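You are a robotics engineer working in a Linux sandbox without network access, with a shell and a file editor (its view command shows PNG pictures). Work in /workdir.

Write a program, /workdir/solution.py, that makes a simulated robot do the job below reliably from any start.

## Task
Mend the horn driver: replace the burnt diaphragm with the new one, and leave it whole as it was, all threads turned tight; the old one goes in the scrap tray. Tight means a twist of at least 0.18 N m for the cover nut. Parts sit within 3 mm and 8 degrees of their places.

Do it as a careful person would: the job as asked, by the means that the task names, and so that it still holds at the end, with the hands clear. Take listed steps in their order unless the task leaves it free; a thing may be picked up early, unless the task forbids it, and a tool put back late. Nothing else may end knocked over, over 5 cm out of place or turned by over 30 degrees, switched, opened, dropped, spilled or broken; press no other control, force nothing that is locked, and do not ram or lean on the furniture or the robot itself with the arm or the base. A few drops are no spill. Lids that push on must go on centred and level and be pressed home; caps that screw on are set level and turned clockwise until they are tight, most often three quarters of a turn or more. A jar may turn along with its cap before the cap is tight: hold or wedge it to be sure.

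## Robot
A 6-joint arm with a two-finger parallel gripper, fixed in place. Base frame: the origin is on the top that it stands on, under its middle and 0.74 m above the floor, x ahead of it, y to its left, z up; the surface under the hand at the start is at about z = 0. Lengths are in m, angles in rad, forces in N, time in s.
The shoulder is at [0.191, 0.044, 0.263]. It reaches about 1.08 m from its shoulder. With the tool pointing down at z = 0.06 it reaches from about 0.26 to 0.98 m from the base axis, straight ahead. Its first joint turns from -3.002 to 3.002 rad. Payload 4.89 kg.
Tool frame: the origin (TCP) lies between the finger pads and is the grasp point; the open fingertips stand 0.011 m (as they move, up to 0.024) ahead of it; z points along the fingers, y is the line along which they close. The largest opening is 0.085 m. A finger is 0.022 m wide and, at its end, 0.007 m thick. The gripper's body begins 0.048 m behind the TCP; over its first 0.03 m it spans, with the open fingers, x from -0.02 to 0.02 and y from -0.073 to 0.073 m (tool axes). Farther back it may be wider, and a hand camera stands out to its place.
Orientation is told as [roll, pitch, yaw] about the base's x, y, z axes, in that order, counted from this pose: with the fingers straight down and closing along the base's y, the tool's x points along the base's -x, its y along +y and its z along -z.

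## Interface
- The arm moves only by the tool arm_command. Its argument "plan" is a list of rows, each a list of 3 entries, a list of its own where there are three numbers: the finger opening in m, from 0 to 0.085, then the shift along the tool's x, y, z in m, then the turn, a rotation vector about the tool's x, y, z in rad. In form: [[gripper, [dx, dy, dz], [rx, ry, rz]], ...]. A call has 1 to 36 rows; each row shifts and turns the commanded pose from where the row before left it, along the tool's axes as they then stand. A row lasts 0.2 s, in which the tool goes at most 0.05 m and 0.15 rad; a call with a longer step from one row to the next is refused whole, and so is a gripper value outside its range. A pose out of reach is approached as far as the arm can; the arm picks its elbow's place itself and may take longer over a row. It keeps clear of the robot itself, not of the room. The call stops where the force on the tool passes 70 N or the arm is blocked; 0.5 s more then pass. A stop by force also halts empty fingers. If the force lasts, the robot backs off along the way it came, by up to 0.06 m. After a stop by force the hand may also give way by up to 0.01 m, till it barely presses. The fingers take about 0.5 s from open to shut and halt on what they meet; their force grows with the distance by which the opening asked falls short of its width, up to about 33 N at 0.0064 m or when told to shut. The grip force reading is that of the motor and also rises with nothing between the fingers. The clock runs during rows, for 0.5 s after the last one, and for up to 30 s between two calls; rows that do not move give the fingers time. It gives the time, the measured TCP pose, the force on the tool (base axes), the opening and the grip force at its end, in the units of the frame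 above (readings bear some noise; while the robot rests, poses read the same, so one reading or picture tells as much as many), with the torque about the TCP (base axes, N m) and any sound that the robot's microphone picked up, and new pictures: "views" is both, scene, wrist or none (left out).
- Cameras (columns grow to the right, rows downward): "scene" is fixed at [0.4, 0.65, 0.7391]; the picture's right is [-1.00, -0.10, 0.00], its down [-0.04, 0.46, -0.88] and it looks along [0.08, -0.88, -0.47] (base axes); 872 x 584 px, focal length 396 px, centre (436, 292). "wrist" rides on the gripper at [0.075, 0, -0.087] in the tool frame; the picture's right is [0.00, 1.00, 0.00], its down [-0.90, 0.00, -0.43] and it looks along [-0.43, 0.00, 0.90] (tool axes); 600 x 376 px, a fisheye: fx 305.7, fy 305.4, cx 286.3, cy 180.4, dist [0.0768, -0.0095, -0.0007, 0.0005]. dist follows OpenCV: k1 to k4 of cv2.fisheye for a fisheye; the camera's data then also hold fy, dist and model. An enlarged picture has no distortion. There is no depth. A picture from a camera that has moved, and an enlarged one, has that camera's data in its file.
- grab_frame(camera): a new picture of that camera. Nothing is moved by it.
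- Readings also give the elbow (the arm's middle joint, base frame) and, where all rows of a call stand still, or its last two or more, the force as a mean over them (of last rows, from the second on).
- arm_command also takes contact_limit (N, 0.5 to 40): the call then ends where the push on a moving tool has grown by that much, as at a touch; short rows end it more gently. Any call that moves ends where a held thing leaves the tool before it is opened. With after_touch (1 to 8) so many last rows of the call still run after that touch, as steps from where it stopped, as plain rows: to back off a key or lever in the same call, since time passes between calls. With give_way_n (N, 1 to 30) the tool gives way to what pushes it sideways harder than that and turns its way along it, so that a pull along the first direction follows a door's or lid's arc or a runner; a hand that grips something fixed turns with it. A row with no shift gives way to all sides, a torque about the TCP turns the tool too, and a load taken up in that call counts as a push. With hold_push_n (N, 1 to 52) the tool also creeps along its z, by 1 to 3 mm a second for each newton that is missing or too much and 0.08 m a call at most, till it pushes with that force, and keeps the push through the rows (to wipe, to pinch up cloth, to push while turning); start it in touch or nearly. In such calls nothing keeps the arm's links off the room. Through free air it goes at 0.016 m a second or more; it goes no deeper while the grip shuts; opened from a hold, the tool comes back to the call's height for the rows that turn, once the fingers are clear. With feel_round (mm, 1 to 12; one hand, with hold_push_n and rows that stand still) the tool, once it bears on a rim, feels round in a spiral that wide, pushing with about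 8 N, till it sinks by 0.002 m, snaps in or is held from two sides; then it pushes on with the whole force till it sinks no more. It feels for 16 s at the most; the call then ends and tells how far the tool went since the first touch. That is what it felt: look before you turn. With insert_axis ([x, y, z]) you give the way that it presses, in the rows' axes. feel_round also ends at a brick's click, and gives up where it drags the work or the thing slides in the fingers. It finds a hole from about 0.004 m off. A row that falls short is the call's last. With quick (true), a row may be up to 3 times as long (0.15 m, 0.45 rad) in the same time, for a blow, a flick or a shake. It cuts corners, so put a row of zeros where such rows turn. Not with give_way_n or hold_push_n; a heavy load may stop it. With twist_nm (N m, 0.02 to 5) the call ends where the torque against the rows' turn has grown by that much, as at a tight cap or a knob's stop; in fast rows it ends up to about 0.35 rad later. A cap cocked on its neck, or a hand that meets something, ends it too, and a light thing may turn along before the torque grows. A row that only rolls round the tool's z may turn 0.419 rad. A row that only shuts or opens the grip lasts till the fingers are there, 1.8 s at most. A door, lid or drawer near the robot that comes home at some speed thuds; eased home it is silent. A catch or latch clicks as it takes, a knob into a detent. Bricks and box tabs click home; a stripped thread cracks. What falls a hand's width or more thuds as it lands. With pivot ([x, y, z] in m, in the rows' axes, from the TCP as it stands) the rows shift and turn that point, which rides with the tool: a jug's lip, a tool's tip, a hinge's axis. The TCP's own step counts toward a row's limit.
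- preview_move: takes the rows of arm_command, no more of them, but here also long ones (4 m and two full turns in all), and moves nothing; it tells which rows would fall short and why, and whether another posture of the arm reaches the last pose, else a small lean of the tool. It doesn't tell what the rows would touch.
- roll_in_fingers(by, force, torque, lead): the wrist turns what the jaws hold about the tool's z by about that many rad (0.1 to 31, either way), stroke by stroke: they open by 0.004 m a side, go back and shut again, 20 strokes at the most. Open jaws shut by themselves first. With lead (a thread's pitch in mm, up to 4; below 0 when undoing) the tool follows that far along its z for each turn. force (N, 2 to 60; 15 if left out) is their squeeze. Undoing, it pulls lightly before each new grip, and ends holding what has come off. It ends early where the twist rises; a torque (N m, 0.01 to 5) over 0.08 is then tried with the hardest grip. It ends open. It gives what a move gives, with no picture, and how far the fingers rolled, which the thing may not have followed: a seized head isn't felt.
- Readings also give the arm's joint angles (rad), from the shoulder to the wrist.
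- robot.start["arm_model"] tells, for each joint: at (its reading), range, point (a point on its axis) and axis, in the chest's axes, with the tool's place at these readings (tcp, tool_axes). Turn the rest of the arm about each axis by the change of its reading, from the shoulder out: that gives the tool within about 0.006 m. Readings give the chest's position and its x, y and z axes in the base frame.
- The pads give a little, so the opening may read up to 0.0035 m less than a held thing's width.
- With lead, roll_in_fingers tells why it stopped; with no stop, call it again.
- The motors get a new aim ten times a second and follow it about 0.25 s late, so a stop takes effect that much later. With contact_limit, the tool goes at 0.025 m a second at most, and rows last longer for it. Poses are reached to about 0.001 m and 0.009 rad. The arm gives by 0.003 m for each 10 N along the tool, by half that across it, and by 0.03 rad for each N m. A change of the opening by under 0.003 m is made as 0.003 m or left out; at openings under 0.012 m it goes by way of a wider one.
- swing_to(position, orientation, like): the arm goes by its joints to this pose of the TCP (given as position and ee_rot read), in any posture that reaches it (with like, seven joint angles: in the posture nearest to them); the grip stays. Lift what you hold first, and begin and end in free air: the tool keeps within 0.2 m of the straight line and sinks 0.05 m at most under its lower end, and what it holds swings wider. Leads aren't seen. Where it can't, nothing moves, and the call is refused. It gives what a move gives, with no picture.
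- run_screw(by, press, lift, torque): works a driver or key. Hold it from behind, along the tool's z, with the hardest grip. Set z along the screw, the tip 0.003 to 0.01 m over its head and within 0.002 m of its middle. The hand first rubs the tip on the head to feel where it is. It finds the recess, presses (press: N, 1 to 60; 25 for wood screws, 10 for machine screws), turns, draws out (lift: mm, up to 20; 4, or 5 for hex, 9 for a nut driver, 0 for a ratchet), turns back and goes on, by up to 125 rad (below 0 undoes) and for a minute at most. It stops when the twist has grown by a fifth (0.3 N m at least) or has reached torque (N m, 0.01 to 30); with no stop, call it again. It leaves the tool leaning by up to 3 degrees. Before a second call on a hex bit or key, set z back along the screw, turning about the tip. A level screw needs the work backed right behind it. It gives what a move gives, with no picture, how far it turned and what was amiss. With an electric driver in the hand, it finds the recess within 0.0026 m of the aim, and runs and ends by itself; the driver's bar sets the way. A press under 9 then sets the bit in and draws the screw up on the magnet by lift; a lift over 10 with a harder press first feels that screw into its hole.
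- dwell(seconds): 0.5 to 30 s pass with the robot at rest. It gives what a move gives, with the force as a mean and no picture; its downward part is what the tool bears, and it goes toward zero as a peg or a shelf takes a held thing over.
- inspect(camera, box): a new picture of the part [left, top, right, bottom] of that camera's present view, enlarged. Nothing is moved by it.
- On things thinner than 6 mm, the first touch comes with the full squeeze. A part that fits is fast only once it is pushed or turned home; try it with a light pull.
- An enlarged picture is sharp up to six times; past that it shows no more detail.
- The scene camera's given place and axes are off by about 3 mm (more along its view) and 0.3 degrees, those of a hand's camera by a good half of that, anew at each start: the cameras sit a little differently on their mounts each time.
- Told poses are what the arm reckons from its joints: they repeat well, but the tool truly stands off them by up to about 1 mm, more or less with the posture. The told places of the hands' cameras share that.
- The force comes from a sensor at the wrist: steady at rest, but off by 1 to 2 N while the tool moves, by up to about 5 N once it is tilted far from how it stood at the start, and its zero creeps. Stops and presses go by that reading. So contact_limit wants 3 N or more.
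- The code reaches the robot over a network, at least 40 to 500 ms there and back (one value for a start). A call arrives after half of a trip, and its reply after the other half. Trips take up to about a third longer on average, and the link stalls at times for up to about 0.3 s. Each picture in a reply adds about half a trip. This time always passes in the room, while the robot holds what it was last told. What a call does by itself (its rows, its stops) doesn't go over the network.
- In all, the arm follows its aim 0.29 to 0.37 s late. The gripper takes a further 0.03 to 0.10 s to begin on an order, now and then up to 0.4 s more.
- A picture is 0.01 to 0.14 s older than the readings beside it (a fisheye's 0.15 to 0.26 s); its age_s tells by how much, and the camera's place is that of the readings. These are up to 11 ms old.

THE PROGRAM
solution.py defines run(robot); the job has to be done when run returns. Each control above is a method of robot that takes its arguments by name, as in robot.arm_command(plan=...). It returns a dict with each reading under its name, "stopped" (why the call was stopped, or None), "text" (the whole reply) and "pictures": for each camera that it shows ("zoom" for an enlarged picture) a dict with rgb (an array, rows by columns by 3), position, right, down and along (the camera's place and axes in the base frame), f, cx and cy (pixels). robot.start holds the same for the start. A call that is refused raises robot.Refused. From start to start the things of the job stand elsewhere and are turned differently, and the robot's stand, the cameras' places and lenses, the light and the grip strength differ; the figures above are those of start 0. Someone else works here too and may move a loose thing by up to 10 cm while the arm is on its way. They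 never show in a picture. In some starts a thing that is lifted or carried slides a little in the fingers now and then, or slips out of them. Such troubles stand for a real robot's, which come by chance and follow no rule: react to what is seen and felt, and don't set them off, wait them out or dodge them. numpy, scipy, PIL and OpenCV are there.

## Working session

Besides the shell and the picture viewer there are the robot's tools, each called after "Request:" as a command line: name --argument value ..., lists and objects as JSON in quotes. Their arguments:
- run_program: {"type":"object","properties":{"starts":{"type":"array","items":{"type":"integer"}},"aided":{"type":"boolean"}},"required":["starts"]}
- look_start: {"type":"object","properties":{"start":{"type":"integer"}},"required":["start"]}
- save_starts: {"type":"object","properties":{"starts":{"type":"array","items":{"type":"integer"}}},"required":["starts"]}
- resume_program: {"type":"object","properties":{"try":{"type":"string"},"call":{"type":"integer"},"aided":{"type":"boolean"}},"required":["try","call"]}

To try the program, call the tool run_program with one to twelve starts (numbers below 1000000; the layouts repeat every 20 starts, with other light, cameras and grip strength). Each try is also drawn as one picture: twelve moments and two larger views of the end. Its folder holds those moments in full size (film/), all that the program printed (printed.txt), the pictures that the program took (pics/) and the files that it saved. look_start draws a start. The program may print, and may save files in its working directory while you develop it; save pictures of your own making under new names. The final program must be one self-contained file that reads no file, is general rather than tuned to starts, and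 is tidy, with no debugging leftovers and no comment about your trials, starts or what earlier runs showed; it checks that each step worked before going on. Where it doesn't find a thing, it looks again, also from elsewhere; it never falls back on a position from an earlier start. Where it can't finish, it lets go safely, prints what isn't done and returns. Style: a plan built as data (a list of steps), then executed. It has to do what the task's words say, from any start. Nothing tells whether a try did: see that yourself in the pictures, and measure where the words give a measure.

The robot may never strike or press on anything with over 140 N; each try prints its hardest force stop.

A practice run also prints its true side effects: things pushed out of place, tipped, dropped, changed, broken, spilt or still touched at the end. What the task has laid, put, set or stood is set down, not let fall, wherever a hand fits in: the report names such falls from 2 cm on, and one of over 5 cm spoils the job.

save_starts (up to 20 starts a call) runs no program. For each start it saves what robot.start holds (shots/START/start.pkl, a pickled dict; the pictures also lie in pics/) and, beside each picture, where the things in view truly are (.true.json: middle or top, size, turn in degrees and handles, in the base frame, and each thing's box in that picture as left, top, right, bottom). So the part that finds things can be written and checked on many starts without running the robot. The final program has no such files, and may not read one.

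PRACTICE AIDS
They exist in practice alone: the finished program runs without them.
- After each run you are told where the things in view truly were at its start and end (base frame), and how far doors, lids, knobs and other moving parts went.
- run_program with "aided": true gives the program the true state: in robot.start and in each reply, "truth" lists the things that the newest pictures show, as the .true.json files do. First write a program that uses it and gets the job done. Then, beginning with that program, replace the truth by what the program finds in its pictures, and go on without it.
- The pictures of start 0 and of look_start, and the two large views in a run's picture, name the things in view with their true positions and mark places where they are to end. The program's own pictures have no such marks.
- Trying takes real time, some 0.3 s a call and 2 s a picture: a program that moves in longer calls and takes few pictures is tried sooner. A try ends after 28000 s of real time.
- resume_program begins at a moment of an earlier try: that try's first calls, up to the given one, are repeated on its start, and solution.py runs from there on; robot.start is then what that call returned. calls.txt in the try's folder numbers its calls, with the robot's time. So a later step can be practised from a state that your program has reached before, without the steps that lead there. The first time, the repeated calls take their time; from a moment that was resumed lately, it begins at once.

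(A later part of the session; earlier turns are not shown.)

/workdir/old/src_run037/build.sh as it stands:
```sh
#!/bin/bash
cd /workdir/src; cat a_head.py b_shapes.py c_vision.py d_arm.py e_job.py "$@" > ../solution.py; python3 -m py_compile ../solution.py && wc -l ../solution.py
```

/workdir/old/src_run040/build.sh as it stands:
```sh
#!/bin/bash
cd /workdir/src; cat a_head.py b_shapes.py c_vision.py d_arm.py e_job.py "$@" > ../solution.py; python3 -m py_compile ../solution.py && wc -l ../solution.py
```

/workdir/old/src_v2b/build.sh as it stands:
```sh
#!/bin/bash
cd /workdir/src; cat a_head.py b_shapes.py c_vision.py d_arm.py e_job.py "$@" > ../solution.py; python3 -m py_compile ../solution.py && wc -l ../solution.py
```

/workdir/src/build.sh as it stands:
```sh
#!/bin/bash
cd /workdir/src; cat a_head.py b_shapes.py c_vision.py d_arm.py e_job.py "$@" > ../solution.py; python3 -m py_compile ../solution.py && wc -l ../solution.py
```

```bash
cd /workdir; cat src/e_job.py
```

```text
# ---------------------------------------------------------------- the job

LOOK_Z, SEARCH_Z, HIGH_Z = 0.135, 0.2, 0.36
LOW_THINGS_Z = 0.033
SLIDE_ROOM = 0.011  # a carried part may slide down in the fingers
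THREAD_Z = 0.0503
STROKE = 2 * WRIST_LIMIT
TIGHT_NM = (0.28, 0.22)  # the lesser twist is for a grip that slips before the greater
PAD_DEPTH = 0.0165
CAMERA_UP_LIMIT, CAMERA_DOWN_LIMIT = -1.25, 0.87
SIDEWAYS_LIMIT = 0.6  # leaning further out of the arm's plane folds the hand against the wrist
GRASP_PITCHES = np.array([-0.5, -0.3, -0.15, 0, 0.15, 0.3, 0.5, 0.7, 0.87])
SETTLING_TILT = 1.07
DRIVER_BULK = np.vstack([
    copies(STUD_ANGLES, *[circle(0.0025, z, 6, (STUD_RADIUS, 0)) for z in (0.047, STUD_TOP_Z)]),
    circle(0.0554, PLATE_Z, 96), *[circle(0.06, z, 96) for z in (0.012, 0.033)]])
TRAY_BULK = copies((0, PI), *[line((0.065, 0.055), corner, z, 28) for z in (0.012, 0.03)
                              for corner in ((0.065, -0.055), (-0.065, 0.055))])


class Thing:
    """Something on the table, and where it was last seen.

    Its first shape is the upright one; bulk holds the points of it that the hand keeps clear of.
    """

    def __init__(self, name, shapes, bulk):
        self.name, self.shapes, self.shape, self.frame = name, shapes, shapes[0], None
        self.bulk = bulk[:, :3]

    def points(self, frame=None):
        return carry(self.frame if frame is None else frame, self.bulk)


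class Part(Thing):
    """A part of the driver.

    seat is its pose on the driver, lead the height from which it is lowered onto that, and
    grip_z the height of the grasp point over its foot. The fingers shut only by pinch past its
    width: shut fully on nothing, they would reach down to the table.
    """

    def __init__(self, name, shapes, seat, lead, width, grip_z, pinch=0.007, beneath=None):
        super().__init__(name, shapes, shapes[0].edges)
        self.seat, self.lead, self.width, self.grip_z = seat, lead, width, grip_z
        self.opening, self.squeeze = width + 0.010, width - pinch
        self.beneath, self.threaded = beneath, shapes is NUT
        self.tried = self.tight = self.lost = False


def make_parts():
    on_plate = pose(z=PLATE_Z)
    parts = [Part(f"nut {number}", NUT, pose(*STUD_RADIUS * unit(angle), NUT_SEAT_Z),
                  0.014, 0.026, 0.0412, 0.012) for number, angle in enumerate(STUD_ANGLES, 1)]
    parts += [Part("cover", COVER, on_plate, 0.024, 0.057, 0.0295, 0.009, beneath="clamp ring"),
              Part("clamp ring", RING, pose(z=0.05), 0.011, 0.048, 0.024, beneath="new diaphragm"),
              Part("burnt diaphragm", BURNT_DIAPHRAGM, on_plate, 0.017, 0.048, 0.024, 0.005),
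              Part("new diaphragm", NEW_DIAPHRAGM, on_plate, 0.017, 0.048, 0.024, 0.005)]
    return {part.name: part for part in parts}


def best_rest(lean):
    """The least tilt at which a held part can be set down, and the hand's pitch for that.

    lean is the pitch that the hand would have with the part upright. A part that would not
    settle on its foot is stood on its side, to be righted from there.
    """
    rest = wrap(np.clip(wrap(lean), CAMERA_UP_LIMIT, CAMERA_DOWN_LIMIT) - lean)
    if SETTLING_TILT < abs(rest) < PI / 2:
        rest = np.copysign(PI / 2, rest)
    return rest, wrap(lean + rest)


def crowding(part, points, hands, hollow=True):
    """For poses of the hand, opened for a part: by how much these points come within 3 mm of it.

    Unless the hand is taken as hollow, points between the fingers count as well.
    """
    x, y, z = np.moveaxis(carry(np.linalg.inv(hands), points), -1, 0)
    side, tip = part.opening / 2, finger_reach(part.width)
    depth = np.zeros(len(hands))
    for middle, half, inner, outer, start in (
            (0, 0.011, side if hollow else -1, side + 0.007, -tip),  # fingers
            (0, 0.02, side, side + 0.03, 0.02),  # knuckles
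            (0, 0.02, -1, 0.073, 0.048),  # body
            (0.05, 0.05, -1, 0.025, 0.062),  # camera
            (0, 0.045, -1, 0.045, 0.08), (0, 0.065, -1, 0.065, 0.17)):  # flange, wrist
        inside = [half - abs(x - middle), abs(y) - inner, outer - abs(y), z - start]
        depth = np.maximum(depth, np.min(inside, 0).max(1) + 0.003)
    return depth


class Job:
    def __init__(self, robot):
        self.arm = Arm(robot)
        self.eye, self.map, self.parts = Eye(self.arm), TableMap(), make_parts()
        self.driver = Thing("driver", [DRIVER], DRIVER_BULK)
        self.tray = Thing("scrap tray", [TRAY], TRAY_BULK)
        self.held = self.in_hand = None

    # ------------------------------------------------------------ where things are

    def others(self, thing):
        return [part for part in self.parts.values()
                if part.frame is not None and part not in (thing, self.held)]

    def obstacles(self, part):
        """Points on all the small things but this part."""
        return np.vstack([thing.points() for thing in self.others(part) + [self.driver, self.tray]
                          if thing.frame is not None])

    def on_driver(self, frame):
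        return apart(frame, self.driver.frame) < 0.07 and frame[2, 3] > 0.025

    def in_tray(self, part):
        middle = between(self.tray.frame, part.frame @ pose(z=part.shape.height / 2))[:3, 3]
        return np.all(np.abs(middle) < (0.045, 0.035, 0.018))

    def stud_under(self, part):
        """The stud that a nut is on, or None."""
        for angle in STUD_ANGLES:
            stud = self.driver.frame @ pose(*STUD_RADIUS * unit(angle))
            if (part.threaded and apart(stud, part.frame) < 0.003 and tilt_of(part.frame) < 0.2
                    and PLATE_Z < part.frame[2, 3] < STUD_TOP_Z - 0.001):
                return stud
        return None

    def seated(self, part):
        miss, turns = between(self.driver.frame @ part.seat, part.frame), part.shape.turns
        return (np.hypot(*miss[:2, 3]) < 0.002 and abs(miss[2, 3]) < 0.0012
                and tilt_of(miss) < 0.04 and abs(wrap(yaw_of(miss) * turns)) <= 0.09 * turns)

    def parked(self, part):
        return (abs(part.frame[2, 3]) < 0.002 and tilt_of(part.frame) < 0.05
                and apart(part.frame, self.driver.frame) > 0.075 + part.shape.radius)

    def moved(self, thing, frame):
        """Note a thing's new pose; what lies on the driver has gone along with it."""
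        if thing is self.driver:
            for part in self.others(thing):
                if self.on_driver(part.frame):
                    part.frame = frame @ between(thing.frame, part.frame)
        thing.frame = frame

    def floor(self, places):
        """How high the hand has to be over these places to pass with what it holds."""
        points, hang, spare = self.obstacles(None), 0.034, 0
        if self.held:
            hang, spare = max(0.024, -self.held.points(self.in_hand)[:, 2].min()), SLIDE_ROOM
        near = np.linalg.norm(places[:, None] - points[:, :2], axis=2) < 0.07
        return np.maximum((near * points[:, 2]).max(1) + spare, LOW_THINGS_Z) + hang + 0.008

    # ------------------------------------------------------------ looking

    def may_lie(self, places):
        """Whether a part may lie at these places: on the open table, the driver or the tray."""
        good = self.map.open_at(places) > 0.01
        for thing in (self.driver, self.tray):
            if thing.frame is not None:
                good |= np.linalg.norm(places - thing.frame[:2, 3], axis=1) < 0.08
        return good

    def without_likes(self, view, thing):
        """A picture in which known parts that look just like this thing cannot be taken for it."""
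        for other in self.others(thing):
            if other.shape is thing.shape:
                rim = halo(other.shape.radius + 0.003, other.shape.height)
                view.blot(carry(other.frame, rim[:, :3]))
        return view

    def overview(self, over):
        """A wide picture from high above a place; it adds to the map of the table."""
        self.arm.stand(over, HIGH_Z, lambda places: HIGH_Z)
        if not self.held:
            self.arm.open_wide()
        view = self.eye.wide()
        self.map.add(view)
        return view

    def scan(self, view, thing, shapes, near):
        """A thing's pose on the table from a wide picture, made sure of by an enlarged one."""
        tipped = np.array([0, 0, 0.003, 0.25, 0.25, 0])
        view = self.without_likes(view, thing)
        allowed = self.may_lie if isinstance(thing, Part) else None
        leads = [lead for shape in shapes for lead in search(
            [view], shape, levelled(near, 0), (0.45, 0.45, 0, 0, 0, PI), 5, allowed)]
        for lead in sorted(leads, key=lambda lead: -lead.merit)[:3]:
            shape = lead.shape
            close = self.eye.zoom(lead.frame, shape, 0.02)
            spread = (0.008, 0.008, 0, 0, 0, PI) + tipped * (shape is not shapes[0])
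            seen = search([close], shape, lead.frame, spread)[0]
            beside = halo(1.3 * shape.radius + 0.004, shape.height)
            if seen.sure and close.colour_match("table", beside, seen.frame[None])[0] > 0.4:
                return seen.frame @ shape.rest
        return None

    def hunt(self, thing, shapes, leads):
        """Look for a thing from above: over each lead, and then from all round the first."""
        stands = [lead @ pose(yaw=turn) for turn in (0, PI) for lead in leads]
        stands += [leads[0] @ pose(yaw=angle) @ pose(reach)
                   for reach in (0.15, 0.4) for angle in np.arange(0.5, 6) * PI / 3]
        for stand in stands:
            with suppress(Trouble):
                frame = self.scan(self.overview(stand), thing, shapes, stand)
                if frame is not None:
                    return frame
        raise Trouble(f"the {thing.name} was not found")

    def follow(self, thing):
        """Measure the driver or the tray again from where the hand is; True if it is there.

        A held part hides some of it; where its red mark is hidden, its turn is left as it was.
        """
        shape, view = thing.shape, self.eye.zoom(thing.frame, thing.shape)
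        seen = track([view], shape, thing.frame, FLAT)
        if view.colour_match(*shape.body[-1], seen.frame[None])[0] < 0.8:
            seen = track([view], shape, thing.frame, SHIFT)
        there = seen.edges > (0.28 if self.held else 0.45)
        if there:
            self.moved(thing, seen.frame)
        return there

    def visit(self, thing):
        """Look at the driver or the tray from close by; where it isn't, search for it."""
        for _ in range(3):
            over = pose(*thing.frame[:2, 3], 0, yaw_of(self.driver.frame))
            self.arm.stand(over, LOOK_Z, self.floor)
            if self.follow(thing):
                return
            self.moved(thing, self.hunt(thing, thing.shapes, [thing.frame]))
        raise Trouble(f"the {thing.name} is not seen well enough")

    def adopt(self, part, seen, views):
        """Take a sighting as a part's pose, made exact by what the part rests on.

        Of the turns that look alike, the one nearest to its last is kept.
        """
        frame, turns = seen.frame @ seen.shape.rest, part.shape.turns
        back = yaw_of(between(frame, part.frame))
        part.frame = frame @ pose(yaw=back - wrap(back * turns) / max(turns, 1))
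        part.lost, stud, z = False, self.stud_under(part), frame[2, 3]
        if stud is not None:
            part.frame = fit(views, part.shape, levelled(stud, z), HEIGHT)
        elif tilt_of(part.frame) < 0.045:
            levels = [part.seat[2, 3], PLATE_Z] if self.on_driver(part.frame) else [
                TRAY_FLOOR_Z if self.in_tray(part) else 0.0]
            for level in levels:
                if abs(level - z) < (0.0012 if level > 0.01 else 0.0025):
                    part.frame = fit(views, part.shape, levelled(part.frame, level), FLAT)

    def measure(self, part):
        """Measure an upright part from close by; True if it is about where it was.

        A sheen may wash its colour out, so clear edges right at its place will do as well.
        """
        self.arm.fingers(max(part.opening, 0.05))
        if self.on_driver(part.frame):
            self.visit(self.driver)
        else:
            self.arm.travel(self.grasp(part) @ pose(z=0.06), self.floor)
        view = self.eye.zoom(part.frame, part.shape)
        seen = track([view], part.shape, part.frame, FREE)
        unmoved = np.linalg.norm((seen.frame - part.frame)[:3, 3]) < 0.003
        there = seen.sure or unmoved and seen.edges > 0.75
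        if there:
            self.adopt(part, seen, [view])
        return there

    def rummage(self, part, near):
        """Look from two sides for a part that may lie any way up; True if it is found."""
        views = []
        for turn in (0, np.copysign(PI / 2, self.arm.roll)):
            over = pose(*near[:2, 3], 0, yaw_of(self.arm.aim) + turn)
            self.arm.stand(over, SEARCH_Z, self.floor)
            self.arm.open_wide()
            for thing in (self.driver, self.tray):
                if not views and apart(over, thing.frame) < 0.12:
                    self.follow(thing)
            views.append(self.without_likes(self.eye.zoom(over, DRIVER, 0.075), part))
        found = []
        for shape in part.shapes:
            z, lean = (0.003, 0.25) if shape.faint else (0.033, 0.9)
            spread = (0.105, 0.105, z + 0.004, lean, lean, PI)
            sightings = search(views, shape, raised(over, z), spread, 4, self.may_lie)
            found += [seen for seen in sightings if seen.sure]
        if found:
            self.adopt(part, max(found, key=lambda seen: seen.merit), views)
        return bool(found)

    def locate(self, part):
        """Look at a part; where it isn't, search round that place, on the driver, and afar."""
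        if not part.lost and tilt_of(part.frame) < 0.1 and self.measure(part):
            return
        for _ in range(4):
            part.lost, last = True, part.frame
            if self.rummage(part, last):
                if apart(part.frame, last) < 0.04:
                    return
            elif not self.rummage(part, self.driver.frame):
                found = self.hunt(part, part.shapes, [levelled(last, 0)])
                part.frame = pose(*found[:2, 3], 0, yaw_of(last))
        raise Trouble(f"the {part.name} is not seen well enough")

    # ------------------------------------------------------------ choosing the hand's pose

    def risks(self, part, points, hands):
        """For poses of the hand: how much it crowds these points, big things, table and arm."""
        camera, wrist = np.moveaxis(carry(hands, np.array([(0.1, 0, 0.06), (0, 0, 0.242)])), 1, 0)
        first = np.array([self.arm.joints_at(pose(*place))[0] for place in wrist])
        outward, sideways = ((hands[:, :2, 2] * unit(first + turn)).sum(1) for turn in (0, PI / 2))
        forearm_z = wrist[:, 2] + 0.1 * outward / np.hypot(outward, hands[:, 2, 2])
< truncated lines 312-415 >
...close to something that the fingers can't take it."""
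        return part.points()[:, 2].min() < 0.01 and crowding(
            part, self.obstacles(part), self.grasp(part)[None], hollow=False)[0] > 0.0015

    def draw_clear(self, part):
        """Pinch a part along the side of what hems it in, and slide it away from that."""
        arm, own = self.arm, part.points()
        middle = (own.min(0) + own.max(0)) / 2
        offsets = (middle - self.obstacles(part))[:, :2]
        x, y = (offsets / np.hypot(*offsets.T)[:, None] ** 6).sum(0)
        away = pose(*middle[:2], 0.028 + TRAY_FLOOR_Z * self.in_tray(part), np.arctan2(y, x))
        opening = 2 * np.abs(carry(np.linalg.inv(away), own)[:, 1]).max() + 0.012
        for turn in (0, PI):
            start, end = (away @ pose(shift, yaw=turn) for shift in (0.004, 0.034))
            if arm.reaches(raised(start, 0.05), self.floor, [start, end]):
                arm.fingers(opening).travel(raised(start, 0.05), self.floor)
                part.lost = True
                if not arm.glide(start, 0.004).send(contact_limit=6):
                    arm.fingers(part.squeeze).wait(2).send()
                    arm.glide(end, 0.004).send(contact_limit=10)
                arm.fingers(opening).wait().lift(0.05).send()
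                return

    def line_up(self, target, exact):
        """Bring the held part to a pose, allowing for how it sits in the fingers."""
        arm, part = self.arm, self.held
        near_enough = np.array([0.0005, 0.0005, 0.002, 0.015, 0.015, 0.014]) * (1 if exact else 5)
        for _ in range(5):
            guess = arm.hand @ self.in_hand
            view = self.eye.zoom(guess, part.shape)
            seen = track([view], part.shape, guess, FREE)
            if not seen.sure:
                seen = search([view], part.shape, guess, (0.012, 0.012, 0.012, 0.7, 0.7, 0.8), 4)[0]
            if not seen.sure:
                if exact:
                    raise Trouble(f"the {part.name} is not seen well in the fingers")
                return
            self.in_hand = between(arm.hand, seen.frame)
            if exact and tilt_of(self.in_hand) > 0.12:
                raise Trouble(f"the {part.name} sits askew in the fingers")
            if np.all(np.abs(steps_of(between(target, seen.frame))) < near_enough):
                return
            arm.settle(target @ np.linalg.inv(self.in_hand))

    def lower(self, base, place, lead):
        """Carry the held part to a place on a base (None: the table) and lower it till it touches.

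        Returns how far above that place it came to rest.
        """
        arm, exact = self.arm, base is self.driver
        above = raised(place, lead + SLIDE_ROOM * exact) @ np.linalg.inv(self.in_hand)
        arm.travel(base.frame @ above if base else above, self.floor)
        if base and not self.follow(base):
            self.moved(base, self.hunt(base, base.shapes, [base.frame]))
            arm.travel(base.frame @ above, self.floor)
            if not self.follow(base):
                raise Trouble(f"the {base.name} is not seen well enough")
        target = base.frame @ place if base else place
        if tilt_of(self.in_hand) < 0.5:
            self.line_up(raised(target, lead), exact)
        height = (arm.hand @ self.in_hand)[2, 3] - target[2, 3]
        arm.lift(-height - 0.003, 0.002).send(contact_limit=4)
        return (arm.hand @ self.in_hand)[2, 3] - target[2, 3]

    def release(self):
        arm, part = self.arm, self.held
        part.frame = arm.hand @ self.in_hand
        self.held = arm.load = None
        arm.fingers(part.opening).wait().glide(arm.aim @ pose(z=0.05), 0.015).lift(0.01).send()

    def park(self):
        """Set the held part down on the table."""
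        for _ in range(3):
            spot, tipped = self.free_spot(self.held), tilt_of(self.in_hand) > 0.3
            if self.lower(None, spot, 0.025 if tipped else 0.012) < (0.014 if tipped else 0.006):
                return self.release()
            self.map.block(spot)
            self.arm.lift(0.02).send()
        raise Trouble(f"something is in the way of the {self.held.name}")

    def feel_home(self, place):
        """Press on a part that has stopped short; one with holes feels round for the studs."""
        arm, part = self.arm, self.held
        feel = {"feel_round": 3} if part.shapes in (NUT, COVER) else {}
        arm.wait(10).send(hold_push_n=6, **feel)
        arm.aim = arm.hand
        if (arm.hand @ self.in_hand)[2, 3] - place[2, 3] > 0.002:
            raise Trouble(f"the {part.name} does not go down to its place")

    # ------------------------------------------------------------ threads

    def regrip(self, nut, roll):
        """Let go of a nut on its stud, roll the wrist to this reading, and grip again.

        Each stroke starts at the same height, at which the fingertips pass over the cover.
        """
        arm, rise = self.arm, THREAD_Z + nut.grip_z - self.arm.aim[2, 3]
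        arm.fingers(nut.opening).spin(arm.roll - roll, rise).wait().fingers(0)

    def comes_free(self):
        """Try the gripped nut with a light pull."""
        arm = self.arm
        arm.wait(3).send()
        before = arm.reading["mean force"][2]
        arm.lift(0.002).wait(3).send()
        if arm.reading["mean force"][2] > before - 3:
            return True
        arm.lift(-0.002).wait().send()
        return False

    def unscrew(self, nut):
        needed = (THREAD_Z - nut.frame[2, 3]) / PITCH * 2 * PI
        nut.tight = False
        for strokes in range(12):
            if strokes * STROKE > needed - 4 and self.comes_free():
                self.in_hand = pose(z=-nut.grip_z)
                return
            self.regrip(nut, WRIST_LIMIT)
            self.arm.spin(STROKE, STROKE / (2 * PI) * PITCH).wait().send()
            self.check_grip(nut)
        raise Trouble(f"the {nut.name} does not come off")

    def screw_down(self, nut):
        """Start the held nut on its thread, run it down and tighten it."""
        arm, stud = self.arm, self.driver.frame @ nut.seat
        start, axis = arm.aim, levelled(arm.hand @ self.in_hand, 0)
        for angle in np.linspace(0, min(WRIST_LIMIT - arm.roll, 2.5), 19)[1:]:
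            arm.glide(axis @ pose(z=-angle / (2 * PI) * PITCH, yaw=-angle) @ between(axis, start))
        arm.send()
        self.held = arm.load = None
        nut.frame = levelled(stud, THREAD_Z)
        upright = pose(*stud[:2, 3], THREAD_Z + nut.grip_z, yaw_of(arm.aim))
        arm.fingers(nut.opening).glide(upright, 0.005).send()
        arm.settle(upright)
        for _ in range(9):
            self.regrip(nut, -WRIST_LIMIT)
            arm.send()
            self.check_grip(nut)
            if arm.spin(-STROKE, -STROKE / (2 * PI) * PITCH).wait().send(twist_nm=0.15):
                break
        arm.fingers(nut.opening).wait().send()
        for torque in TIGHT_NM:
            arm.command("roll_in_fingers", by=9, torque=torque, lead=PITCH * 1000)
            nut.frame, nut.tight = stud, "torque asked" in arm.reading["text"]
            if nut.tight:
                break
        arm.fingers(max(arm.gap, nut.opening)).lift(0.03).send()

    # ------------------------------------------------------------ the steps of the plan

    def find_driver(self):
        arm = self.arm
        views = (View(arm.robot.start["pictures"]["scene"], Camera()).balanced(), self.eye.first)
        leads = [lead for view in views for lead in search(
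            [view], WHOLE_DRIVER, WORLD, (1, 1, 0, 0, 0, PI), 4,
            lambda places: np.abs(np.hypot(*places.T) - 0.6) < 0.35)]
        leads = [lead.frame for lead in sorted(leads, key=lambda lead: -lead.merit)[:3]]
        with suppress(Trouble):
            arm.glide(levelled(arm.aim, HIGH_Z)).send()
        for lead in leads:
            turn = arm.joints_at(lead)[1] - np.clip(arm.roll, -2, 2)
            goal = levelled(lead, HIGH_Z) @ pose(yaw=turn)
            with suppress(Trouble):
                if arm.reaches(goal, lambda places: HIGH_Z) or arm.swing(goal):
                    break
        self.driver.frame = self.hunt(self.driver, [WHOLE_DRIVER], leads + [arm.hand])

    def survey(self):
        """Map the table round the driver, and find the tray and the new diaphragm."""
        wanted = (self.tray, self.parts["new diaphragm"])
        for turn in (0, 2 * PI / 3, -2 * PI / 3):
            view = self.overview(self.driver.frame @ pose(yaw=turn))
            for thing in wanted:
                if thing.frame is None:
                    thing.frame = self.scan(view, thing, [thing.shape], self.driver.frame)
        for thing in wanted:
            if thing.frame is None:
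                thing.frame = self.hunt(thing, thing.shapes, [self.driver.frame])

    def calibrate(self):
        """Learn how the camera sits on the hand from three looks at the driver."""
        arm, driver, views = self.arm, self.driver, []
        way = np.copysign(1, arm.joints_at(driver.frame)[1])
        for turn, z, side in ((PI, 0.17, 0.015), (PI / 2, 0.115, -0.015), (0, LOOK_Z, 0)):
            arm.stand(driver.frame @ pose(0, side, 0, way * turn), z, lambda places: z)
            views.append(self.eye.zoom(driver.frame, WHOLE_DRIVER, 0.012))
        frame = reconcile(views, WHOLE_DRIVER, driver.frame)
        if min(edge_score([view], WHOLE_DRIVER, frame[None])[0] for view in views) < 0.55:
            self.eye.camera.mount = np.zeros(6)
            driver.frame = self.hunt(driver, [WHOLE_DRIVER], [driver.frame])
            raise Trouble("the looks at the driver do not agree")
        driver.frame = frame
        for part in self.parts.values():
            if part.frame is None:
                part.frame = frame @ part.seat

    def set_aside(self, name):
        """See to it that a part stands upright on the table."""
        part = self.parts[name]
        for tries in range(7):
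            self.locate(part)
            if tries < 3 and self.hemmed_in(part):
                self.draw_clear(part)
            elif self.parked(part):
                return
            else:
                self.pick(part)
                self.park()
        raise Trouble(f"the {name} does not lie flat on the table")

    def scrap(self, name):
        """See to it that a part lies in the scrap tray."""
        part = self.parts[name]
        self.visit(self.tray)
        self.locate(part)
        if self.in_tray(part):
            return
        if tilt_of(part.frame) > 0.05:
            self.set_aside(name)
        self.pick(part)
        if self.lower(self.tray, self.tray_spot(), 0.036) > 0.01:
            raise Trouble(f"something is in the way of the {name}")
        self.release()
        self.locate(part)
        if not self.in_tray(part):
            raise Trouble(f"the {name} is not in the tray")

    def mount(self, name):
        """See to it that a part sits in its place on the driver; a nut, that it is tight."""
        part = self.parts[name]
        if part.tried:
            if self.done(part):
                return
            self.set_aside(name)
            self.visit(self.driver)
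            if part.beneath:
                self.mount(part.beneath)
        part.tried = True
        self.set_aside(name)
        self.pick(part)
        place = part.seat
        if part.threaded:
            place = pose(*place[:2, 3], THREAD_Z, yaw_of(self.in_hand))
        if self.lower(self.driver, place, part.seat[2, 3] + part.lead - place[2, 3]) > 0.002:
            self.feel_home(place)
        if part.threaded:
            self.screw_down(part)
        else:
            self.release()
        if not self.done(part):
            raise Trouble(f"the {name} does not sit as it should")

    def done(self, part):
        """Whether a part is in its place, by two looks where the first leaves a doubt."""
        for _ in range(2):
            self.locate(part)
            if self.seated(part) or not self.on_driver(part.frame):
                break
        return self.seated(part) and part.tight == part.threaded

    def check(self):
        """Look the finished work over once more; seated nuts mean that all beneath is seated."""
        self.scrap("burnt diaphragm")
        for nut in NUTS:
            self.mount(nut)

    def withdraw(self):
        arm = self.arm
        arm.glide(levelled(arm.aim, max(arm.aim[2, 3], 0.25))).send()
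        arm.open_wide()

    def let_go(self):
        """After trouble: put down what is held, open the fingers and lift the hand clear."""
        arm, part = self.arm, self.held
        if arm.load:
            with suppress(Trouble, Slipped):
                arm.lift(0.025, 0.01).send()
                return self.park()
        if arm.load:
            with suppress(Trouble, Slipped):
                arm.lift(-arm.aim[2, 3], 0.003).send(contact_limit=4)
        if arm.load:
            part.lost = True
            return self.release()
        if part:
            part.frame, part.lost = levelled(arm.hand @ self.in_hand, 0), True
            self.held = arm.load = None
        else:
            arm.fingers(max(arm.opening, arm.gap + 0.008)).wait()
        arm.glide(arm.aim @ pose(z=0.03), 0.015).lift(0.01).send()


NUTS = ("nut 1", "nut 2", "nut 3")
PLAN = [
    ("find the driver", Job.find_driver),
    ("find the tray, the new diaphragm and room on the table", Job.survey),
    ("measure the driver", Job.calibrate),
    *[(f"unscrew {nut}", Job.set_aside, nut) for nut in NUTS],
    ("lift off the cover", Job.set_aside, "cover"),
    ("lift off the clamp ring", Job.set_aside, "clamp ring"),
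    ("put the burnt diaphragm in the scrap tray", Job.scrap, "burnt diaphragm"),
    ("fit the new diaphragm", Job.mount, "new diaphragm"),
    ("put the clamp ring back", Job.mount, "clamp ring"),
    ("put the cover back", Job.mount, "cover"),
    *[(f"screw {nut} on tight", Job.mount, nut) for nut in NUTS],
    ("look the work over", Job.check),
    ("take the hand away", Job.withdraw),
]
MOST_SLIPS, MOST_TROUBLES = 20, 8
SETBACKS = (Trouble, Slipped, ValueError, IndexError, cv2.error)


def attempt(job, title, action, *arguments):
    """Do one step; after trouble or a picture it can't work out, try again. True if it got done."""
    slipped = []
    while slipped.count(True) < MOST_SLIPS and slipped.count(False) < MOST_TROUBLES:
        try:
            action(job, *arguments)
            return True
        except SETBACKS as setback:
            print(f"{title}: {setback}")
            slipped.append(isinstance(setback, Slipped))
            with suppress(*SETBACKS):
                job.let_go()
    return False


def run(robot):
    job = Job(robot)
    for index, step in enumerate(PLAN):
        if not attempt(job, *step):
            print("Not done: " + "; ".join(title for title, *_ in PLAN[index:-1]) + ".")
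            attempt(job, *PLAN[-1])
            return
    print("The driver is mended and the burnt diaphragm is in the scrap tray.")
```

```bash
cd /workdir; src/build.sh h_torque.py
```

```text
1548 ../solution.py
```

Request:
resume_program --try "048_start7960" --call 389 --aided true

```text
start 7960: the program ran to its end; ended at 1018 s after 125 calls; force stops 0; side effects: none; picture: runs/051_start7960/film.png
truly, at the start (base frame, m): new diaphragm middle [0.446, -0.188, 0.009], turned -1.0 degrees; driver cover middle [0.389, -0.46, 0.052], turned 135.0 degrees; cover nut middle [0.366, -0.482, 0.06], turned 135.0 degrees; cover nut middle [0.437, -0.463, 0.06], turned 135.0 degrees; cover nut middle [0.385, -0.412, 0.06], turned 135.0 degrees; scrap top [0.62, -0.598, 0.004], turned 171.0 degrees; driver magnet middle [0.396, -0.453, 0.028], turned 135.0 degrees
truly, at the end (base frame, m): driver cover middle [0.388, -0.457, 0.052], turned 136.0 degrees; cover nut middle [0.366, -0.48, 0.06], turned 99.0 degrees; cover nut middle [0.436, -0.46, 0.061], turned 143.0 degrees; cover nut middle [0.383, -0.409, 0.06], turned 88.0 degrees; burnt diaphragm middle [0.619, -0.597, 0.013], turned 135.0 degrees; scrap top [0.62, -0.598, 0.004], turned 171.0 degrees; driver magnet middle [0.395, -0.449, 0.028], turned 136.0 degrees; scrap tray middle [0.62, -0.598, 0.015], turned 171.0 degrees; driver leaflet middle [0.201, -0.703, 0.133], turned 148.0 degrees
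{'name': 'cover nut', 'centre': [0.366, -0.481, 0.06], 'size': [0.026, 0.026, 0.031], 'yaw': 108.0, 'tilt': 0, 'foot_top_z': [0.045, 0.076]}
NUT 0 (108.0, [136.0])
-0.7 0.22 (107.0, [136.0]) ; -1.9 0.18 (107.0, [136.0]) ; -3.2 0.15 (107.0, [136.0]) ; -4.5 0.17 (107.0, [136.0]) ; -5.6 0.16 (107.0, [136.0]) ; -6.7 0.16 (107.0, [136.0]) ; -7.8 0.14 (107.0, [136.0]) ; -9.3 0.06 (107.0, [136.0]) ; -10.3 0.02 (107.0, [136.0]) ; -11.2 0.10 (107.0, [136.0]) ; -12.5 0.19 (107.0, [136.0]) ; -13.6 0.24 (107.0, [136.0]) ; -16.7 0.37 (106.0, [136.0]) ; -20.1 0.41 (103.0, [136.0]) ; -23.5 0.46 (101.0, [136.0]) ; -27.1 0.43 (100.0, [136.0]) ; -30.4 0.38 (99.0, [136.0]) ; -34.1 0.32 (99.0, [136.0]) ; -37.5 0.25 (99.0, [136.0]) ; -41.0 0.21 (99.0, [136.0]) ; -44.6 0.14 (99.0, [136.0]) ; -48.3 0.04 (99.0, [136.0]) ; 
after (99.0, [136.0])
NUT 1 (95.0, [136.0])
0.5 -0.30 (96.0, [136.0]) ; 1.6 -0.31 (97.0, [136.0]) ; 2.7 -0.30 (98.0, [136.0]) ; 3.9 -0.30 (99.0, [136.0]) ; 5.1 -0.27 (100.0, [136.0]) ; 6.4 -0.20 (101.0, [136.0]) ; 7.7 -0.24 (103.0, [136.0]) ; 8.5 -0.18 (103.0, [136.0]) ; 9.8 -0.18 (105.0, [136.0]) ; 11.1 -0.16 (106.0, [136.0]) ; 12.0 -0.19 (107.0, [136.0]) ; 13.5 -0.15 (108.0, [136.0]) ; 16.8 -0.14 (112.0, [136.0]) ; 20.3 -0.09 (115.0, [136.0]) ; 23.7 -0.09 (119.0, [136.0]) ; 27.2 -0.08 (122.0, [136.0]) ; 30.9 -0.06 (126.0, [136.0]) ; 34.2 -0.05 (129.0, [136.0]) ; 37.4 -0.05 (132.0, [136.0]) ; 41.0 -0.06 (136.0, [136.0]) ; 44.6 -0.04 (140.0, [136.0]) ; 47.9 -0.07 (143.0, [136.0]) ; 
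after (143.0, [136.0])
NUT 2 (97.0, [136.0])
0.2 (91.0, [136.0]) chest axes: [[1.0, 0.0, 0.0], [0.0, 1.0, 0.0], [0.0, 0.0, 1.0]] | fingers rolled: 0.0 | strokes: 2 | stopped: the twist at the wrist rose to the torque asked for
0.28 (90.0, [136.0]) chest axes: [[1.0, 0.0, 0.0], [0.0, 1.0, 0.0], [0.0, 0.0, 1.0]] | fingers rolled: 0.0 | strokes: 2 | stopped: the twist at the wrist rose to the torque asked for
0.35 (90.0, [136.0]) chest axes: [[1.0, 0.0, 0.0], [0.0, 1.0, 0.0], [0.0, 0.0, 1.0]] | fingers rolled: 0.0 | strokes: 2 | stopped: the twist at the wrist rose to the torque asked for
0.45 (89.0, [136.0]) chest position: [-0.0, -0.0, 0.2629] | chest axes: [[1.0, 0.0, 0.0], [0.0, 1.0, 0.0], [0.0, 0.0, 1.0]] | fingers rolled: 1.501 | strokes: 2
0.6 (88.0, [136.0]) chest position: [-0.0, -0.0, 0.2629] | chest axes: [[1.0, 0.0, 0.0], [0.0, 1.0, 0.0], [0.0, 0.0, 1.0]] | fingers rolled: 1.501 | strokes: 2
after (88.0, [136.0])
```

```bash
cd /workdir; src/build.sh; md5sum solution.py old/solution_run048.py; grep -c "truth\|open(" solution.py
```

```text
1516 ../solution.py
3f91060249f761f7333ec0ddba0f7eb0  solution.py
3f91060249f761f7333ec0ddba0f7eb0  old/solution_run048.py
0
```

Request:
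run_program --starts '[392112,903793,437994,952515,921556,707997,405758,238879,661208,813349,529650,740431]'

```text
start 392112: the program ran to its end; ended at 1057 s after 408 calls; force stops 0; side effects: none; picture: runs/052_start392112/film.png
truly, at the start (base frame, m): new diaphragm middle [0.283, -0.644, 0.009], turned 121.0 degrees; driver cover middle [0.248, -0.53, 0.052], turned 135.0 degrees; cover nut middle [0.225, -0.553, 0.06], turned 135.0 degrees; cover nut middle [0.295, -0.534, 0.06], turned 135.0 degrees; cover nut middle [0.244, -0.483, 0.06], turned 135.0 degrees; scrap top [0.485, -0.754, 0.004], turned 135.0 degrees
truly, at the end (base frame, m): driver cover middle [0.248, -0.529, 0.052], turned 136.0 degrees; cover nut middle [0.225, -0.552, 0.06], turned 122.0 degrees; cover nut middle [0.295, -0.532, 0.06], turned 111.0 degrees; cover nut middle [0.243, -0.482, 0.06], turned 116.0 degrees; burnt diaphragm middle [0.487, -0.753, 0.013], turned 135.0 degrees; scrap top [0.485, -0.754, 0.004], turned 135.0 degrees; driver magnet middle [0.255, -0.522, 0.028], turned 136.0 degrees; driver leaflet middle [-0.041, -0.673, 0.133], turned 149.0 degrees; scrap tray middle [0.485, -0.754, 0.015], turned 135.0 degrees
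The driver is mended and the burnt diaphragm is in the scrap tray.

start 903793: the program ran to its end; ended at 914 s after 446 calls; force stops 0; side effects: none; picture: runs/052_start903793/film.png
truly, at the start (base frame, m): new diaphragm middle [0.333, -0.3, 0.009], turned 27.0 degrees; driver cover middle [0.495, -0.141, 0.052], turned -45.0 degrees; cover nut middle [0.518, -0.119, 0.06], turned -45.0 degrees; cover nut middle [0.447, -0.137, 0.06], turned -45.0 degrees; cover nut middle [0.499, -0.189, 0.06], turned -45.0 degrees; scrap top [0.318, 0.114, 0.004], turned -8.0 degrees; driver leaflet middle [0.64, 0.167, 0.133], turned -58.0 degrees; scrap tray middle [0.318, 0.114, 0.015], turned -8.0 degrees; driver magnet middle [0.488, -0.148, 0.028], turned -45.0 degrees
truly, at the end (base frame, m): driver cover middle [0.494, -0.14, 0.052], turned -45.0 degrees; cover nut middle [0.516, -0.117, 0.06], turned 63.0 degrees; cover nut middle [0.446, -0.136, 0.06], turned 72.0 degrees; cover nut middle [0.498, -0.187, 0.06], turned 68.0 degrees; burnt diaphragm middle [0.318, 0.114, 0.013], turned -45.0 degrees; scrap top [0.318, 0.114, 0.004], turned -8.0 degrees; driver magnet middle [0.487, -0.147, 0.028], turned -45.0 degrees; driver leaflet middle [0.64, 0.167, 0.133], turned -58.0 degrees; scrap tray middle [0.318, 0.114, 0.015], turned -8.0 degrees
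put the cover back: the part left the fingers
The driver is mended and the burnt diaphragm is in the scrap tray.

start 437994: the program ran to its end; ended at 1040 s after 468 calls; force stops 0; side effects: none; picture: runs/052_start437994/film.png
truly, at the start (base frame, m): new diaphragm middle [0.465, -0.262, 0.009], turned -114.0 degrees; driver cover middle [0.6, -0.25, 0.052], turned -180.0 degrees; cover nut middle [0.6, -0.282, 0.06], turned -180.0 degrees; cover nut middle [0.636, -0.219, 0.06], turned -180.0 degrees; cover nut middle [0.564, -0.219, 0.06], turned -180.0 degrees; scrap top [0.923, -0.22, 0.004], turned -170.0 degrees; driver magnet middle [0.6, -0.24, 0.028], turned 180.0 degrees
truly, at the end (base frame, m): driver cover middle [0.599, -0.25, 0.052], turned -180.0 degrees; cover nut middle [0.599, -0.282, 0.06], turned 165.0 degrees; cover nut middle [0.635, -0.218, 0.06], turned -157.0 degrees; cover nut middle [0.562, -0.219, 0.06], turned 98.0 degrees; burnt diaphragm middle [0.923, -0.22, 0.013], turned -180.0 degrees; scrap top [0.923, -0.22, 0.004], turned -170.0 degrees; driver magnet middle [0.599, -0.24, 0.028], turned -180.0 degrees; driver leaflet middle [0.512, -0.521, 0.133], turned -177.0 degrees; scrap tray middle [0.923, -0.22, 0.015], turned -170.0 degrees
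unscrew nut 3: the part left the fingers
The driver is mended and the burnt diaphragm is in the scrap tray.

start 952515: the program ran to its end; ended at 954 s after 414 calls; force stops 0; side effects: none; picture: runs/052_start952515/film.png
truly, at the start (base frame, m): new diaphragm middle [0.19, -0.827, 0.009], turned 22.0 degrees; driver cover middle [0.2, -0.6, 0.052], turned -90.0 degrees; cover nut middle [0.232, -0.6, 0.06], turned -90.0 degrees; cover nut middle [0.169, -0.564, 0.06], turned -90.0 degrees; cover nut middle [0.169, -0.636, 0.06], turned -90.0 degrees; scrap top [0.283, -0.349, 0.004], turned -61.0 degrees; driver magnet middle [0.19, -0.6, 0.028], turned -90.0 degrees; driver leaflet middle [0.469, -0.682, 0.133], turned -84.0 degrees; scrap tray middle [0.283, -0.349, 0.015], turned -61.0 degrees
truly, at the end (base frame, m): driver cover middle [0.201, -0.599, 0.052], turned -90.0 degrees; cover nut middle [0.232, -0.598, 0.06], turned 29.0 degrees; cover nut middle [0.169, -0.562, 0.06], turned 26.0 degrees; cover nut middle [0.169, -0.635, 0.06], turned 28.0 degrees; burnt diaphragm middle [0.283, -0.349, 0.013], turned -90.0 degrees; scrap top [0.283, -0.349, 0.004], turned -61.0 degrees; driver magnet middle [0.19, -0.598, 0.028], turned -90.0 degrees; driver leaflet middle [0.469, -0.682, 0.133], turned -84.0 degrees; scrap tray middle [0.283, -0.349, 0.015], turned -61.0 degrees
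The driver is mended and the burnt diaphragm is in the scrap tray.

start 921556: the program ran to its end; ended at 934 s after 412 calls; force stops 0; side effects: none; picture: runs/052_start921556/film.png
truly, at the start (base frame, m): new diaphragm middle [0.247, 0.578, 0.009], turned -69.0 degrees; driver cover middle [0.15, 0.6, 0.052], turned -90.0 degrees; cover nut middle [0.182, 0.6, 0.06], turned -90.0 degrees; cover nut middle [0.119, 0.636, 0.06], turned -90.0 degrees; cover nut middle [0.119, 0.564, 0.06], turned -90.0 degrees; scrap top [0.106, 0.826, 0.004], turned -125.0 degrees; driver magnet middle [0.14, 0.6, 0.028], turned -90.0 degrees
truly, at the end (base frame, m): driver cover middle [0.149, 0.6, 0.052], turned -89.0 degrees; cover nut middle [0.181, 0.6, 0.06], turned -119.0 degrees; cover nut middle [0.118, 0.635, 0.06], turned -129.0 degrees; cover nut middle [0.119, 0.562, 0.06], turned -123.0 degrees; burnt diaphragm middle [0.105, 0.828, 0.013], turned -89.0 degrees; scrap top [0.106, 0.827, 0.004], turned -125.0 degrees; driver magnet middle [0.139, 0.599, 0.028], turned -89.0 degrees; driver leaflet middle [0.402, 0.503, 0.133], turned -90.0 degrees; scrap tray middle [0.106, 0.827, 0.015], turned -125.0 degrees
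The driver is mended and the burnt diaphragm is in the scrap tray.

start 707997: the program ran to its end; ended at 901 s after 391 calls; force stops 0; side effects: none; picture: runs/052_start707997/film.png
truly, at the start (base frame, m): new diaphragm middle [0.309, -0.699, 0.009], turned 1.0 degrees; driver cover middle [0.25, -0.55, 0.052], turned -90.0 degrees; cover nut middle [0.282, -0.55, 0.06], turned -90.0 degrees; cover nut middle [0.219, -0.514, 0.06], turned -90.0 degrees; cover nut middle [0.219, -0.586, 0.06], turned -90.0 degrees; scrap top [0.284, -0.207, 0.004], turned -114.0 degrees; driver magnet middle [0.24, -0.55, 0.028], turned -90.0 degrees; driver leaflet middle [0.54, -0.653, 0.133], turned -85.0 degrees; scrap tray middle [0.284, -0.207, 0.015], turned -114.0 degrees
truly, at the end (base frame, m): driver cover middle [0.249, -0.549, 0.052], turned -89.0 degrees; cover nut middle [0.281, -0.548, 0.06], turned 20.0 degrees; cover nut middle [0.218, -0.513, 0.06], turned 26.0 degrees; cover nut middle [0.219, -0.585, 0.06], turned 30.0 degrees; burnt diaphragm middle [0.282, -0.206, 0.013], turned -89.0 degrees; scrap top [0.284, -0.207, 0.004], turned -114.0 degrees; driver magnet middle [0.239, -0.549, 0.028], turned -89.0 degrees; driver leaflet middle [0.54, -0.653, 0.133], turned -85.0 degrees; scrap tray middle [0.284, -0.207, 0.015], turned -114.0 degrees
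The driver is mended and the burnt diaphragm is in the scrap tray.

start 405758: the program ran to its end; ended at 839 s after 390 calls; force stops 0; side effects: none; picture: runs/052_start405758/film.png
truly, at the start (base frame, m): new diaphragm middle [0.191, -0.313, 0.009], turned -85.0 degrees; driver cover middle [0.2, -0.5, 0.052], turned -90.0 degrees; cover nut middle [0.232, -0.5, 0.06], turned -90.0 degrees; cover nut middle [0.169, -0.464, 0.06], turned -90.0 degrees; cover nut middle [0.169, -0.536, 0.06], turned -90.0 degrees; scrap top [0.368, -0.293, 0.004], turned -76.0 degrees; scrap tray middle [0.368, -0.293, 0.015], turned -76.0 degrees; driver leaflet middle [0.49, -0.634, 0.133], turned -99.0 degrees; driver magnet middle [0.19, -0.5, 0.028], turned -90.0 degrees
truly, at the end (base frame, m): driver cover middle [0.2, -0.499, 0.052], turned -90.0 degrees; cover nut middle [0.232, -0.499, 0.06], turned 29.0 degrees; cover nut middle [0.169, -0.462, 0.06], turned 29.0 degrees; cover nut middle [0.169, -0.535, 0.06], turned 30.0 degrees; burnt diaphragm middle [0.371, -0.264, 0.013], turned -91.0 degrees; scrap top [0.368, -0.293, 0.004], turned -76.0 degrees; driver magnet middle [0.19, -0.499, 0.028], turned -90.0 degrees; driver leaflet middle [0.49, -0.634, 0.133], turned -99.0 degrees; scrap tray middle [0.368, -0.293, 0.015], turned -76.0 degrees
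The driver is mended and the burnt diaphragm is in the scrap tray.

start 238879: the program ran to its end; ended at 964 s after 389 calls; force stops 0; side effects: none; picture: runs/052_start238879/film.png
truly, at the start (base frame, m): new diaphragm middle [0.129, -0.314, 0.009], turned -108.0 degrees; driver cover middle [0.25, -0.45, 0.052], turned -90.0 degrees; cover nut middle [0.282, -0.45, 0.06], turned -90.0 degrees; cover nut middle [0.219, -0.414, 0.06], turned -90.0 degrees; cover nut middle [0.219, -0.486, 0.06], turned -90.0 degrees; scrap top [0.263, -0.225, 0.004], turned -118.0 degrees; driver leaflet middle [0.497, -0.485, 0.133], turned -99.0 degrees; scrap tray middle [0.263, -0.225, 0.015], turned -118.0 degrees; parts bin middle [0.61, 0.11, 0.063], turned -86.0 degrees
truly, at the end (base frame, m): driver cover middle [0.249, -0.448, 0.052], turned -89.0 degrees; cover nut middle [0.282, -0.448, 0.06], turned 16.0 degrees; cover nut middle [0.219, -0.412, 0.06], turned 26.0 degrees; cover nut middle [0.219, -0.485, 0.06], turned 25.0 degrees; burnt diaphragm middle [0.263, -0.224, 0.013], turned -90.0 degrees; scrap top [0.263, -0.225, 0.004], turned -118.0 degrees; driver magnet middle [0.24, -0.448, 0.028], turned -90.0 degrees; driver leaflet middle [0.497, -0.485, 0.133], turned -99.0 degrees; scrap tray middle [0.263, -0.225, 0.015], turned -118.0 degrees
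The driver is mended and the burnt diaphragm is in the scrap tray.

start 661208: the program ran to its end; ended at 884 s after 392 calls; force stops 0; side effects: none; picture: runs/052_start661208/film.png
truly, at the start (base frame, m): new diaphragm middle [0.371, -0.533, 0.009], turned -36.0 degrees; driver cover middle [0.25, -0.55, 0.052], turned -90.0 degrees; cover nut middle [0.282, -0.55, 0.06], turned -90.0 degrees; cover nut middle [0.219, -0.514, 0.06], turned -90.0 degrees; cover nut middle [0.219, -0.586, 0.06], turned -90.0 degrees; scrap top [0.199, -0.303, 0.004], turned -102.0 degrees; scrap tray middle [0.199, -0.303, 0.015], turned -102.0 degrees; driver magnet middle [0.24, -0.55, 0.028], turned -90.0 degrees; driver leaflet middle [0.574, -0.467, 0.133], turned -106.0 degrees
truly, at the end (base frame, m): driver cover middle [0.249, -0.548, 0.052], turned -91.0 degrees; cover nut middle [0.282, -0.548, 0.06], turned 16.0 degrees; cover nut middle [0.219, -0.511, 0.06], turned 28.0 degrees; cover nut middle [0.218, -0.584, 0.06], turned 31.0 degrees; burnt diaphragm middle [0.198, -0.302, 0.013], turned -90.0 degrees; scrap top [0.199, -0.303, 0.004], turned -102.0 degrees; driver magnet middle [0.24, -0.548, 0.028], turned -91.0 degrees; scrap tray middle [0.199, -0.303, 0.015], turned -102.0 degrees; driver leaflet middle [0.574, -0.467, 0.133], turned -106.0 degrees
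The driver is mended and the burnt diaphragm is in the scrap tray.

start 813349: the program ran to its end; ended at 938 s after 402 calls; force stops 0; side effects: none; picture: runs/052_start813349/film.png
truly, at the start (base frame, m): new diaphragm middle [0.007, -0.593, 0.009], turned 4.0 degrees; driver cover middle [0.2, -0.55, 0.052], turned -90.0 degrees; cover nut middle [0.232, -0.55, 0.06], turned -90.0 degrees; cover nut middle [0.169, -0.514, 0.06], turned -90.0 degrees; cover nut middle [0.169, -0.586, 0.06], turned -90.0 degrees; scrap top [0.292, -0.263, 0.004], turned -115.0 degrees; driver magnet middle [0.19, -0.55, 0.028], turned -90.0 degrees; scrap tray middle [0.292, -0.263, 0.015], turned -115.0 degrees
truly, at the end (base frame, m): driver cover middle [0.199, -0.548, 0.052], turned -90.0 degrees; cover nut middle [0.232, -0.548, 0.06], turned 29.0 degrees; cover nut middle [0.169, -0.512, 0.06], turned 30.0 degrees; cover nut middle [0.169, -0.585, 0.06], turned 29.0 degrees; burnt diaphragm middle [0.291, -0.263, 0.013], turned -90.0 degrees; scrap top [0.292, -0.263, 0.004], turned -115.0 degrees; driver magnet middle [0.19, -0.548, 0.028], turned -90.0 degrees; driver leaflet middle [0.518, -0.411, 0.133], turned -99.0 degrees; scrap tray middle [0.292, -0.263, 0.015], turned -115.0 degrees
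The driver is mended and the burnt diaphragm is in the scrap tray.

start 529650: the program ran to its end; ended at 989 s after 447 calls; force stops 0; side effects: none; picture: runs/052_start529650/film.png
truly, at the start (base frame, m): new diaphragm middle [0.222, -0.576, 0.009], turned 73.0 degrees; driver cover middle [0.25, -0.45, 0.052], turned -90.0 degrees; cover nut middle [0.282, -0.45, 0.06], turned -90.0 degrees; cover nut middle [0.219, -0.414, 0.06], turned -90.0 degrees; cover nut middle [0.219, -0.486, 0.06], turned -90.0 degrees; scrap top [0.305, -0.26, 0.004], turned -70.0 degrees; driver leaflet middle [0.582, -0.39, 0.133], turned -84.0 degrees; scrap tray middle [0.305, -0.26, 0.015], turned -70.0 degrees; driver magnet middle [0.24, -0.45, 0.028], turned -90.0 degrees
truly, at the end (base frame, m): driver cover middle [0.249, -0.449, 0.052], turned -91.0 degrees; cover nut middle [0.281, -0.449, 0.06], turned 16.0 degrees; cover nut middle [0.218, -0.412, 0.06], turned 23.0 degrees; cover nut middle [0.217, -0.484, 0.06], turned 14.0 degrees; burnt diaphragm middle [0.304, -0.261, 0.013], turned -90.0 degrees; scrap top [0.305, -0.26, 0.004], turned -70.0 degrees; driver magnet middle [0.239, -0.448, 0.028], turned -91.0 degrees; scrap tray middle [0.305, -0.26, 0.015], turned -70.0 degrees; driver leaflet middle [0.582, -0.39, 0.133], turned -84.0 degrees
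put the cover back: the part left the fingers
The driver is mended and the burnt diaphragm is in the scrap tray.

start 740431: the program ran to its end; ended at 881 s after 468 calls; force stops 0; side effects: none; picture: runs/052_start740431/film.png
truly, at the start (base frame, m): new diaphragm middle [0.133, -0.696, 0.009], turned 174.0 degrees; driver cover middle [0.15, -0.55, 0.052], turned -90.0 degrees; cover nut middle [0.182, -0.55, 0.06], turned -90.0 degrees; cover nut middle [0.119, -0.514, 0.06], turned -90.0 degrees; cover nut middle [0.119, -0.586, 0.06], turned -90.0 degrees; scrap top [0.171, -0.295, 0.004], turned -60.0 degrees; driver leaflet middle [0.455, -0.525, 0.133], turned -76.0 degrees; scrap tray middle [0.171, -0.295, 0.015], turned -60.0 degrees; parts bin middle [0.51, 0.01, 0.063], turned -86.0 degrees
truly, at the end (base frame, m): driver cover middle [0.149, -0.547, 0.052], turned -90.0 degrees; cover nut middle [0.182, -0.548, 0.06], turned 30.0 degrees; cover nut middle [0.119, -0.511, 0.06], turned 43.0 degrees; cover nut middle [0.119, -0.584, 0.06], turned 38.0 degrees; burnt diaphragm middle [0.171, -0.295, 0.013], turned -90.0 degrees; scrap top [0.171, -0.295, 0.004], turned -60.0 degrees; driver magnet middle [0.14, -0.548, 0.028], turned -90.0 degrees; driver leaflet middle [0.455, -0.525, 0.133], turned -76.0 degrees; scrap tray middle [0.171, -0.295, 0.015], turned -60.0 degrees
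The driver is mended and the burnt diaphragm is in the scrap tray.
```

```bash
cd /workdir; cat dev/tight.py | head -30; python3 dev/tight.py runs/052 2>&1 | tail -30
```

```text
import sys,glob,re
for p in sorted(glob.glob(sys.argv[1]+'*/log.txt')):
    out=[];ctx=None;zs=[];n=0
    for l in open(p):
        if re.match(r"[A-Z_]{4,}",l):
            if ctx in("UNSCREW","SCREW_DOWN") and zs: out.append("%s%d z%.4f-%.4f"%(ctx[0],n,min(zs),max(zs)))
            ctx=l.split()[0];zs=[];n=0
        m=re.match(r"\s+\d+ arm_ (\d+) .*?t \S+ \[\S+ \S+ (\S+)\].* gap (\S+)",l)
        if m and ctx in("UNSCREW","SCREW_DOWN") and float(m[2])<0.1:
            zs.append(float(m[2])); n+= 'twist_nm' in l or (ctx=="UNSCREW" and int(m[1])>20)
        if ' roll ' in l and 'torque asked' not in l: out.append("NOT TIGHT "+l[-90:].strip())
        m=re.match(r"\s+in hand \(\S+ \S+ (\S+) yaw \S+ tilt (\S+)\)",l)
        if m and float(m[1])<-0.035: out.append("[%s %s]"%(m[1],m[2]))
    print(p[9:-8],' '.join(out))
```

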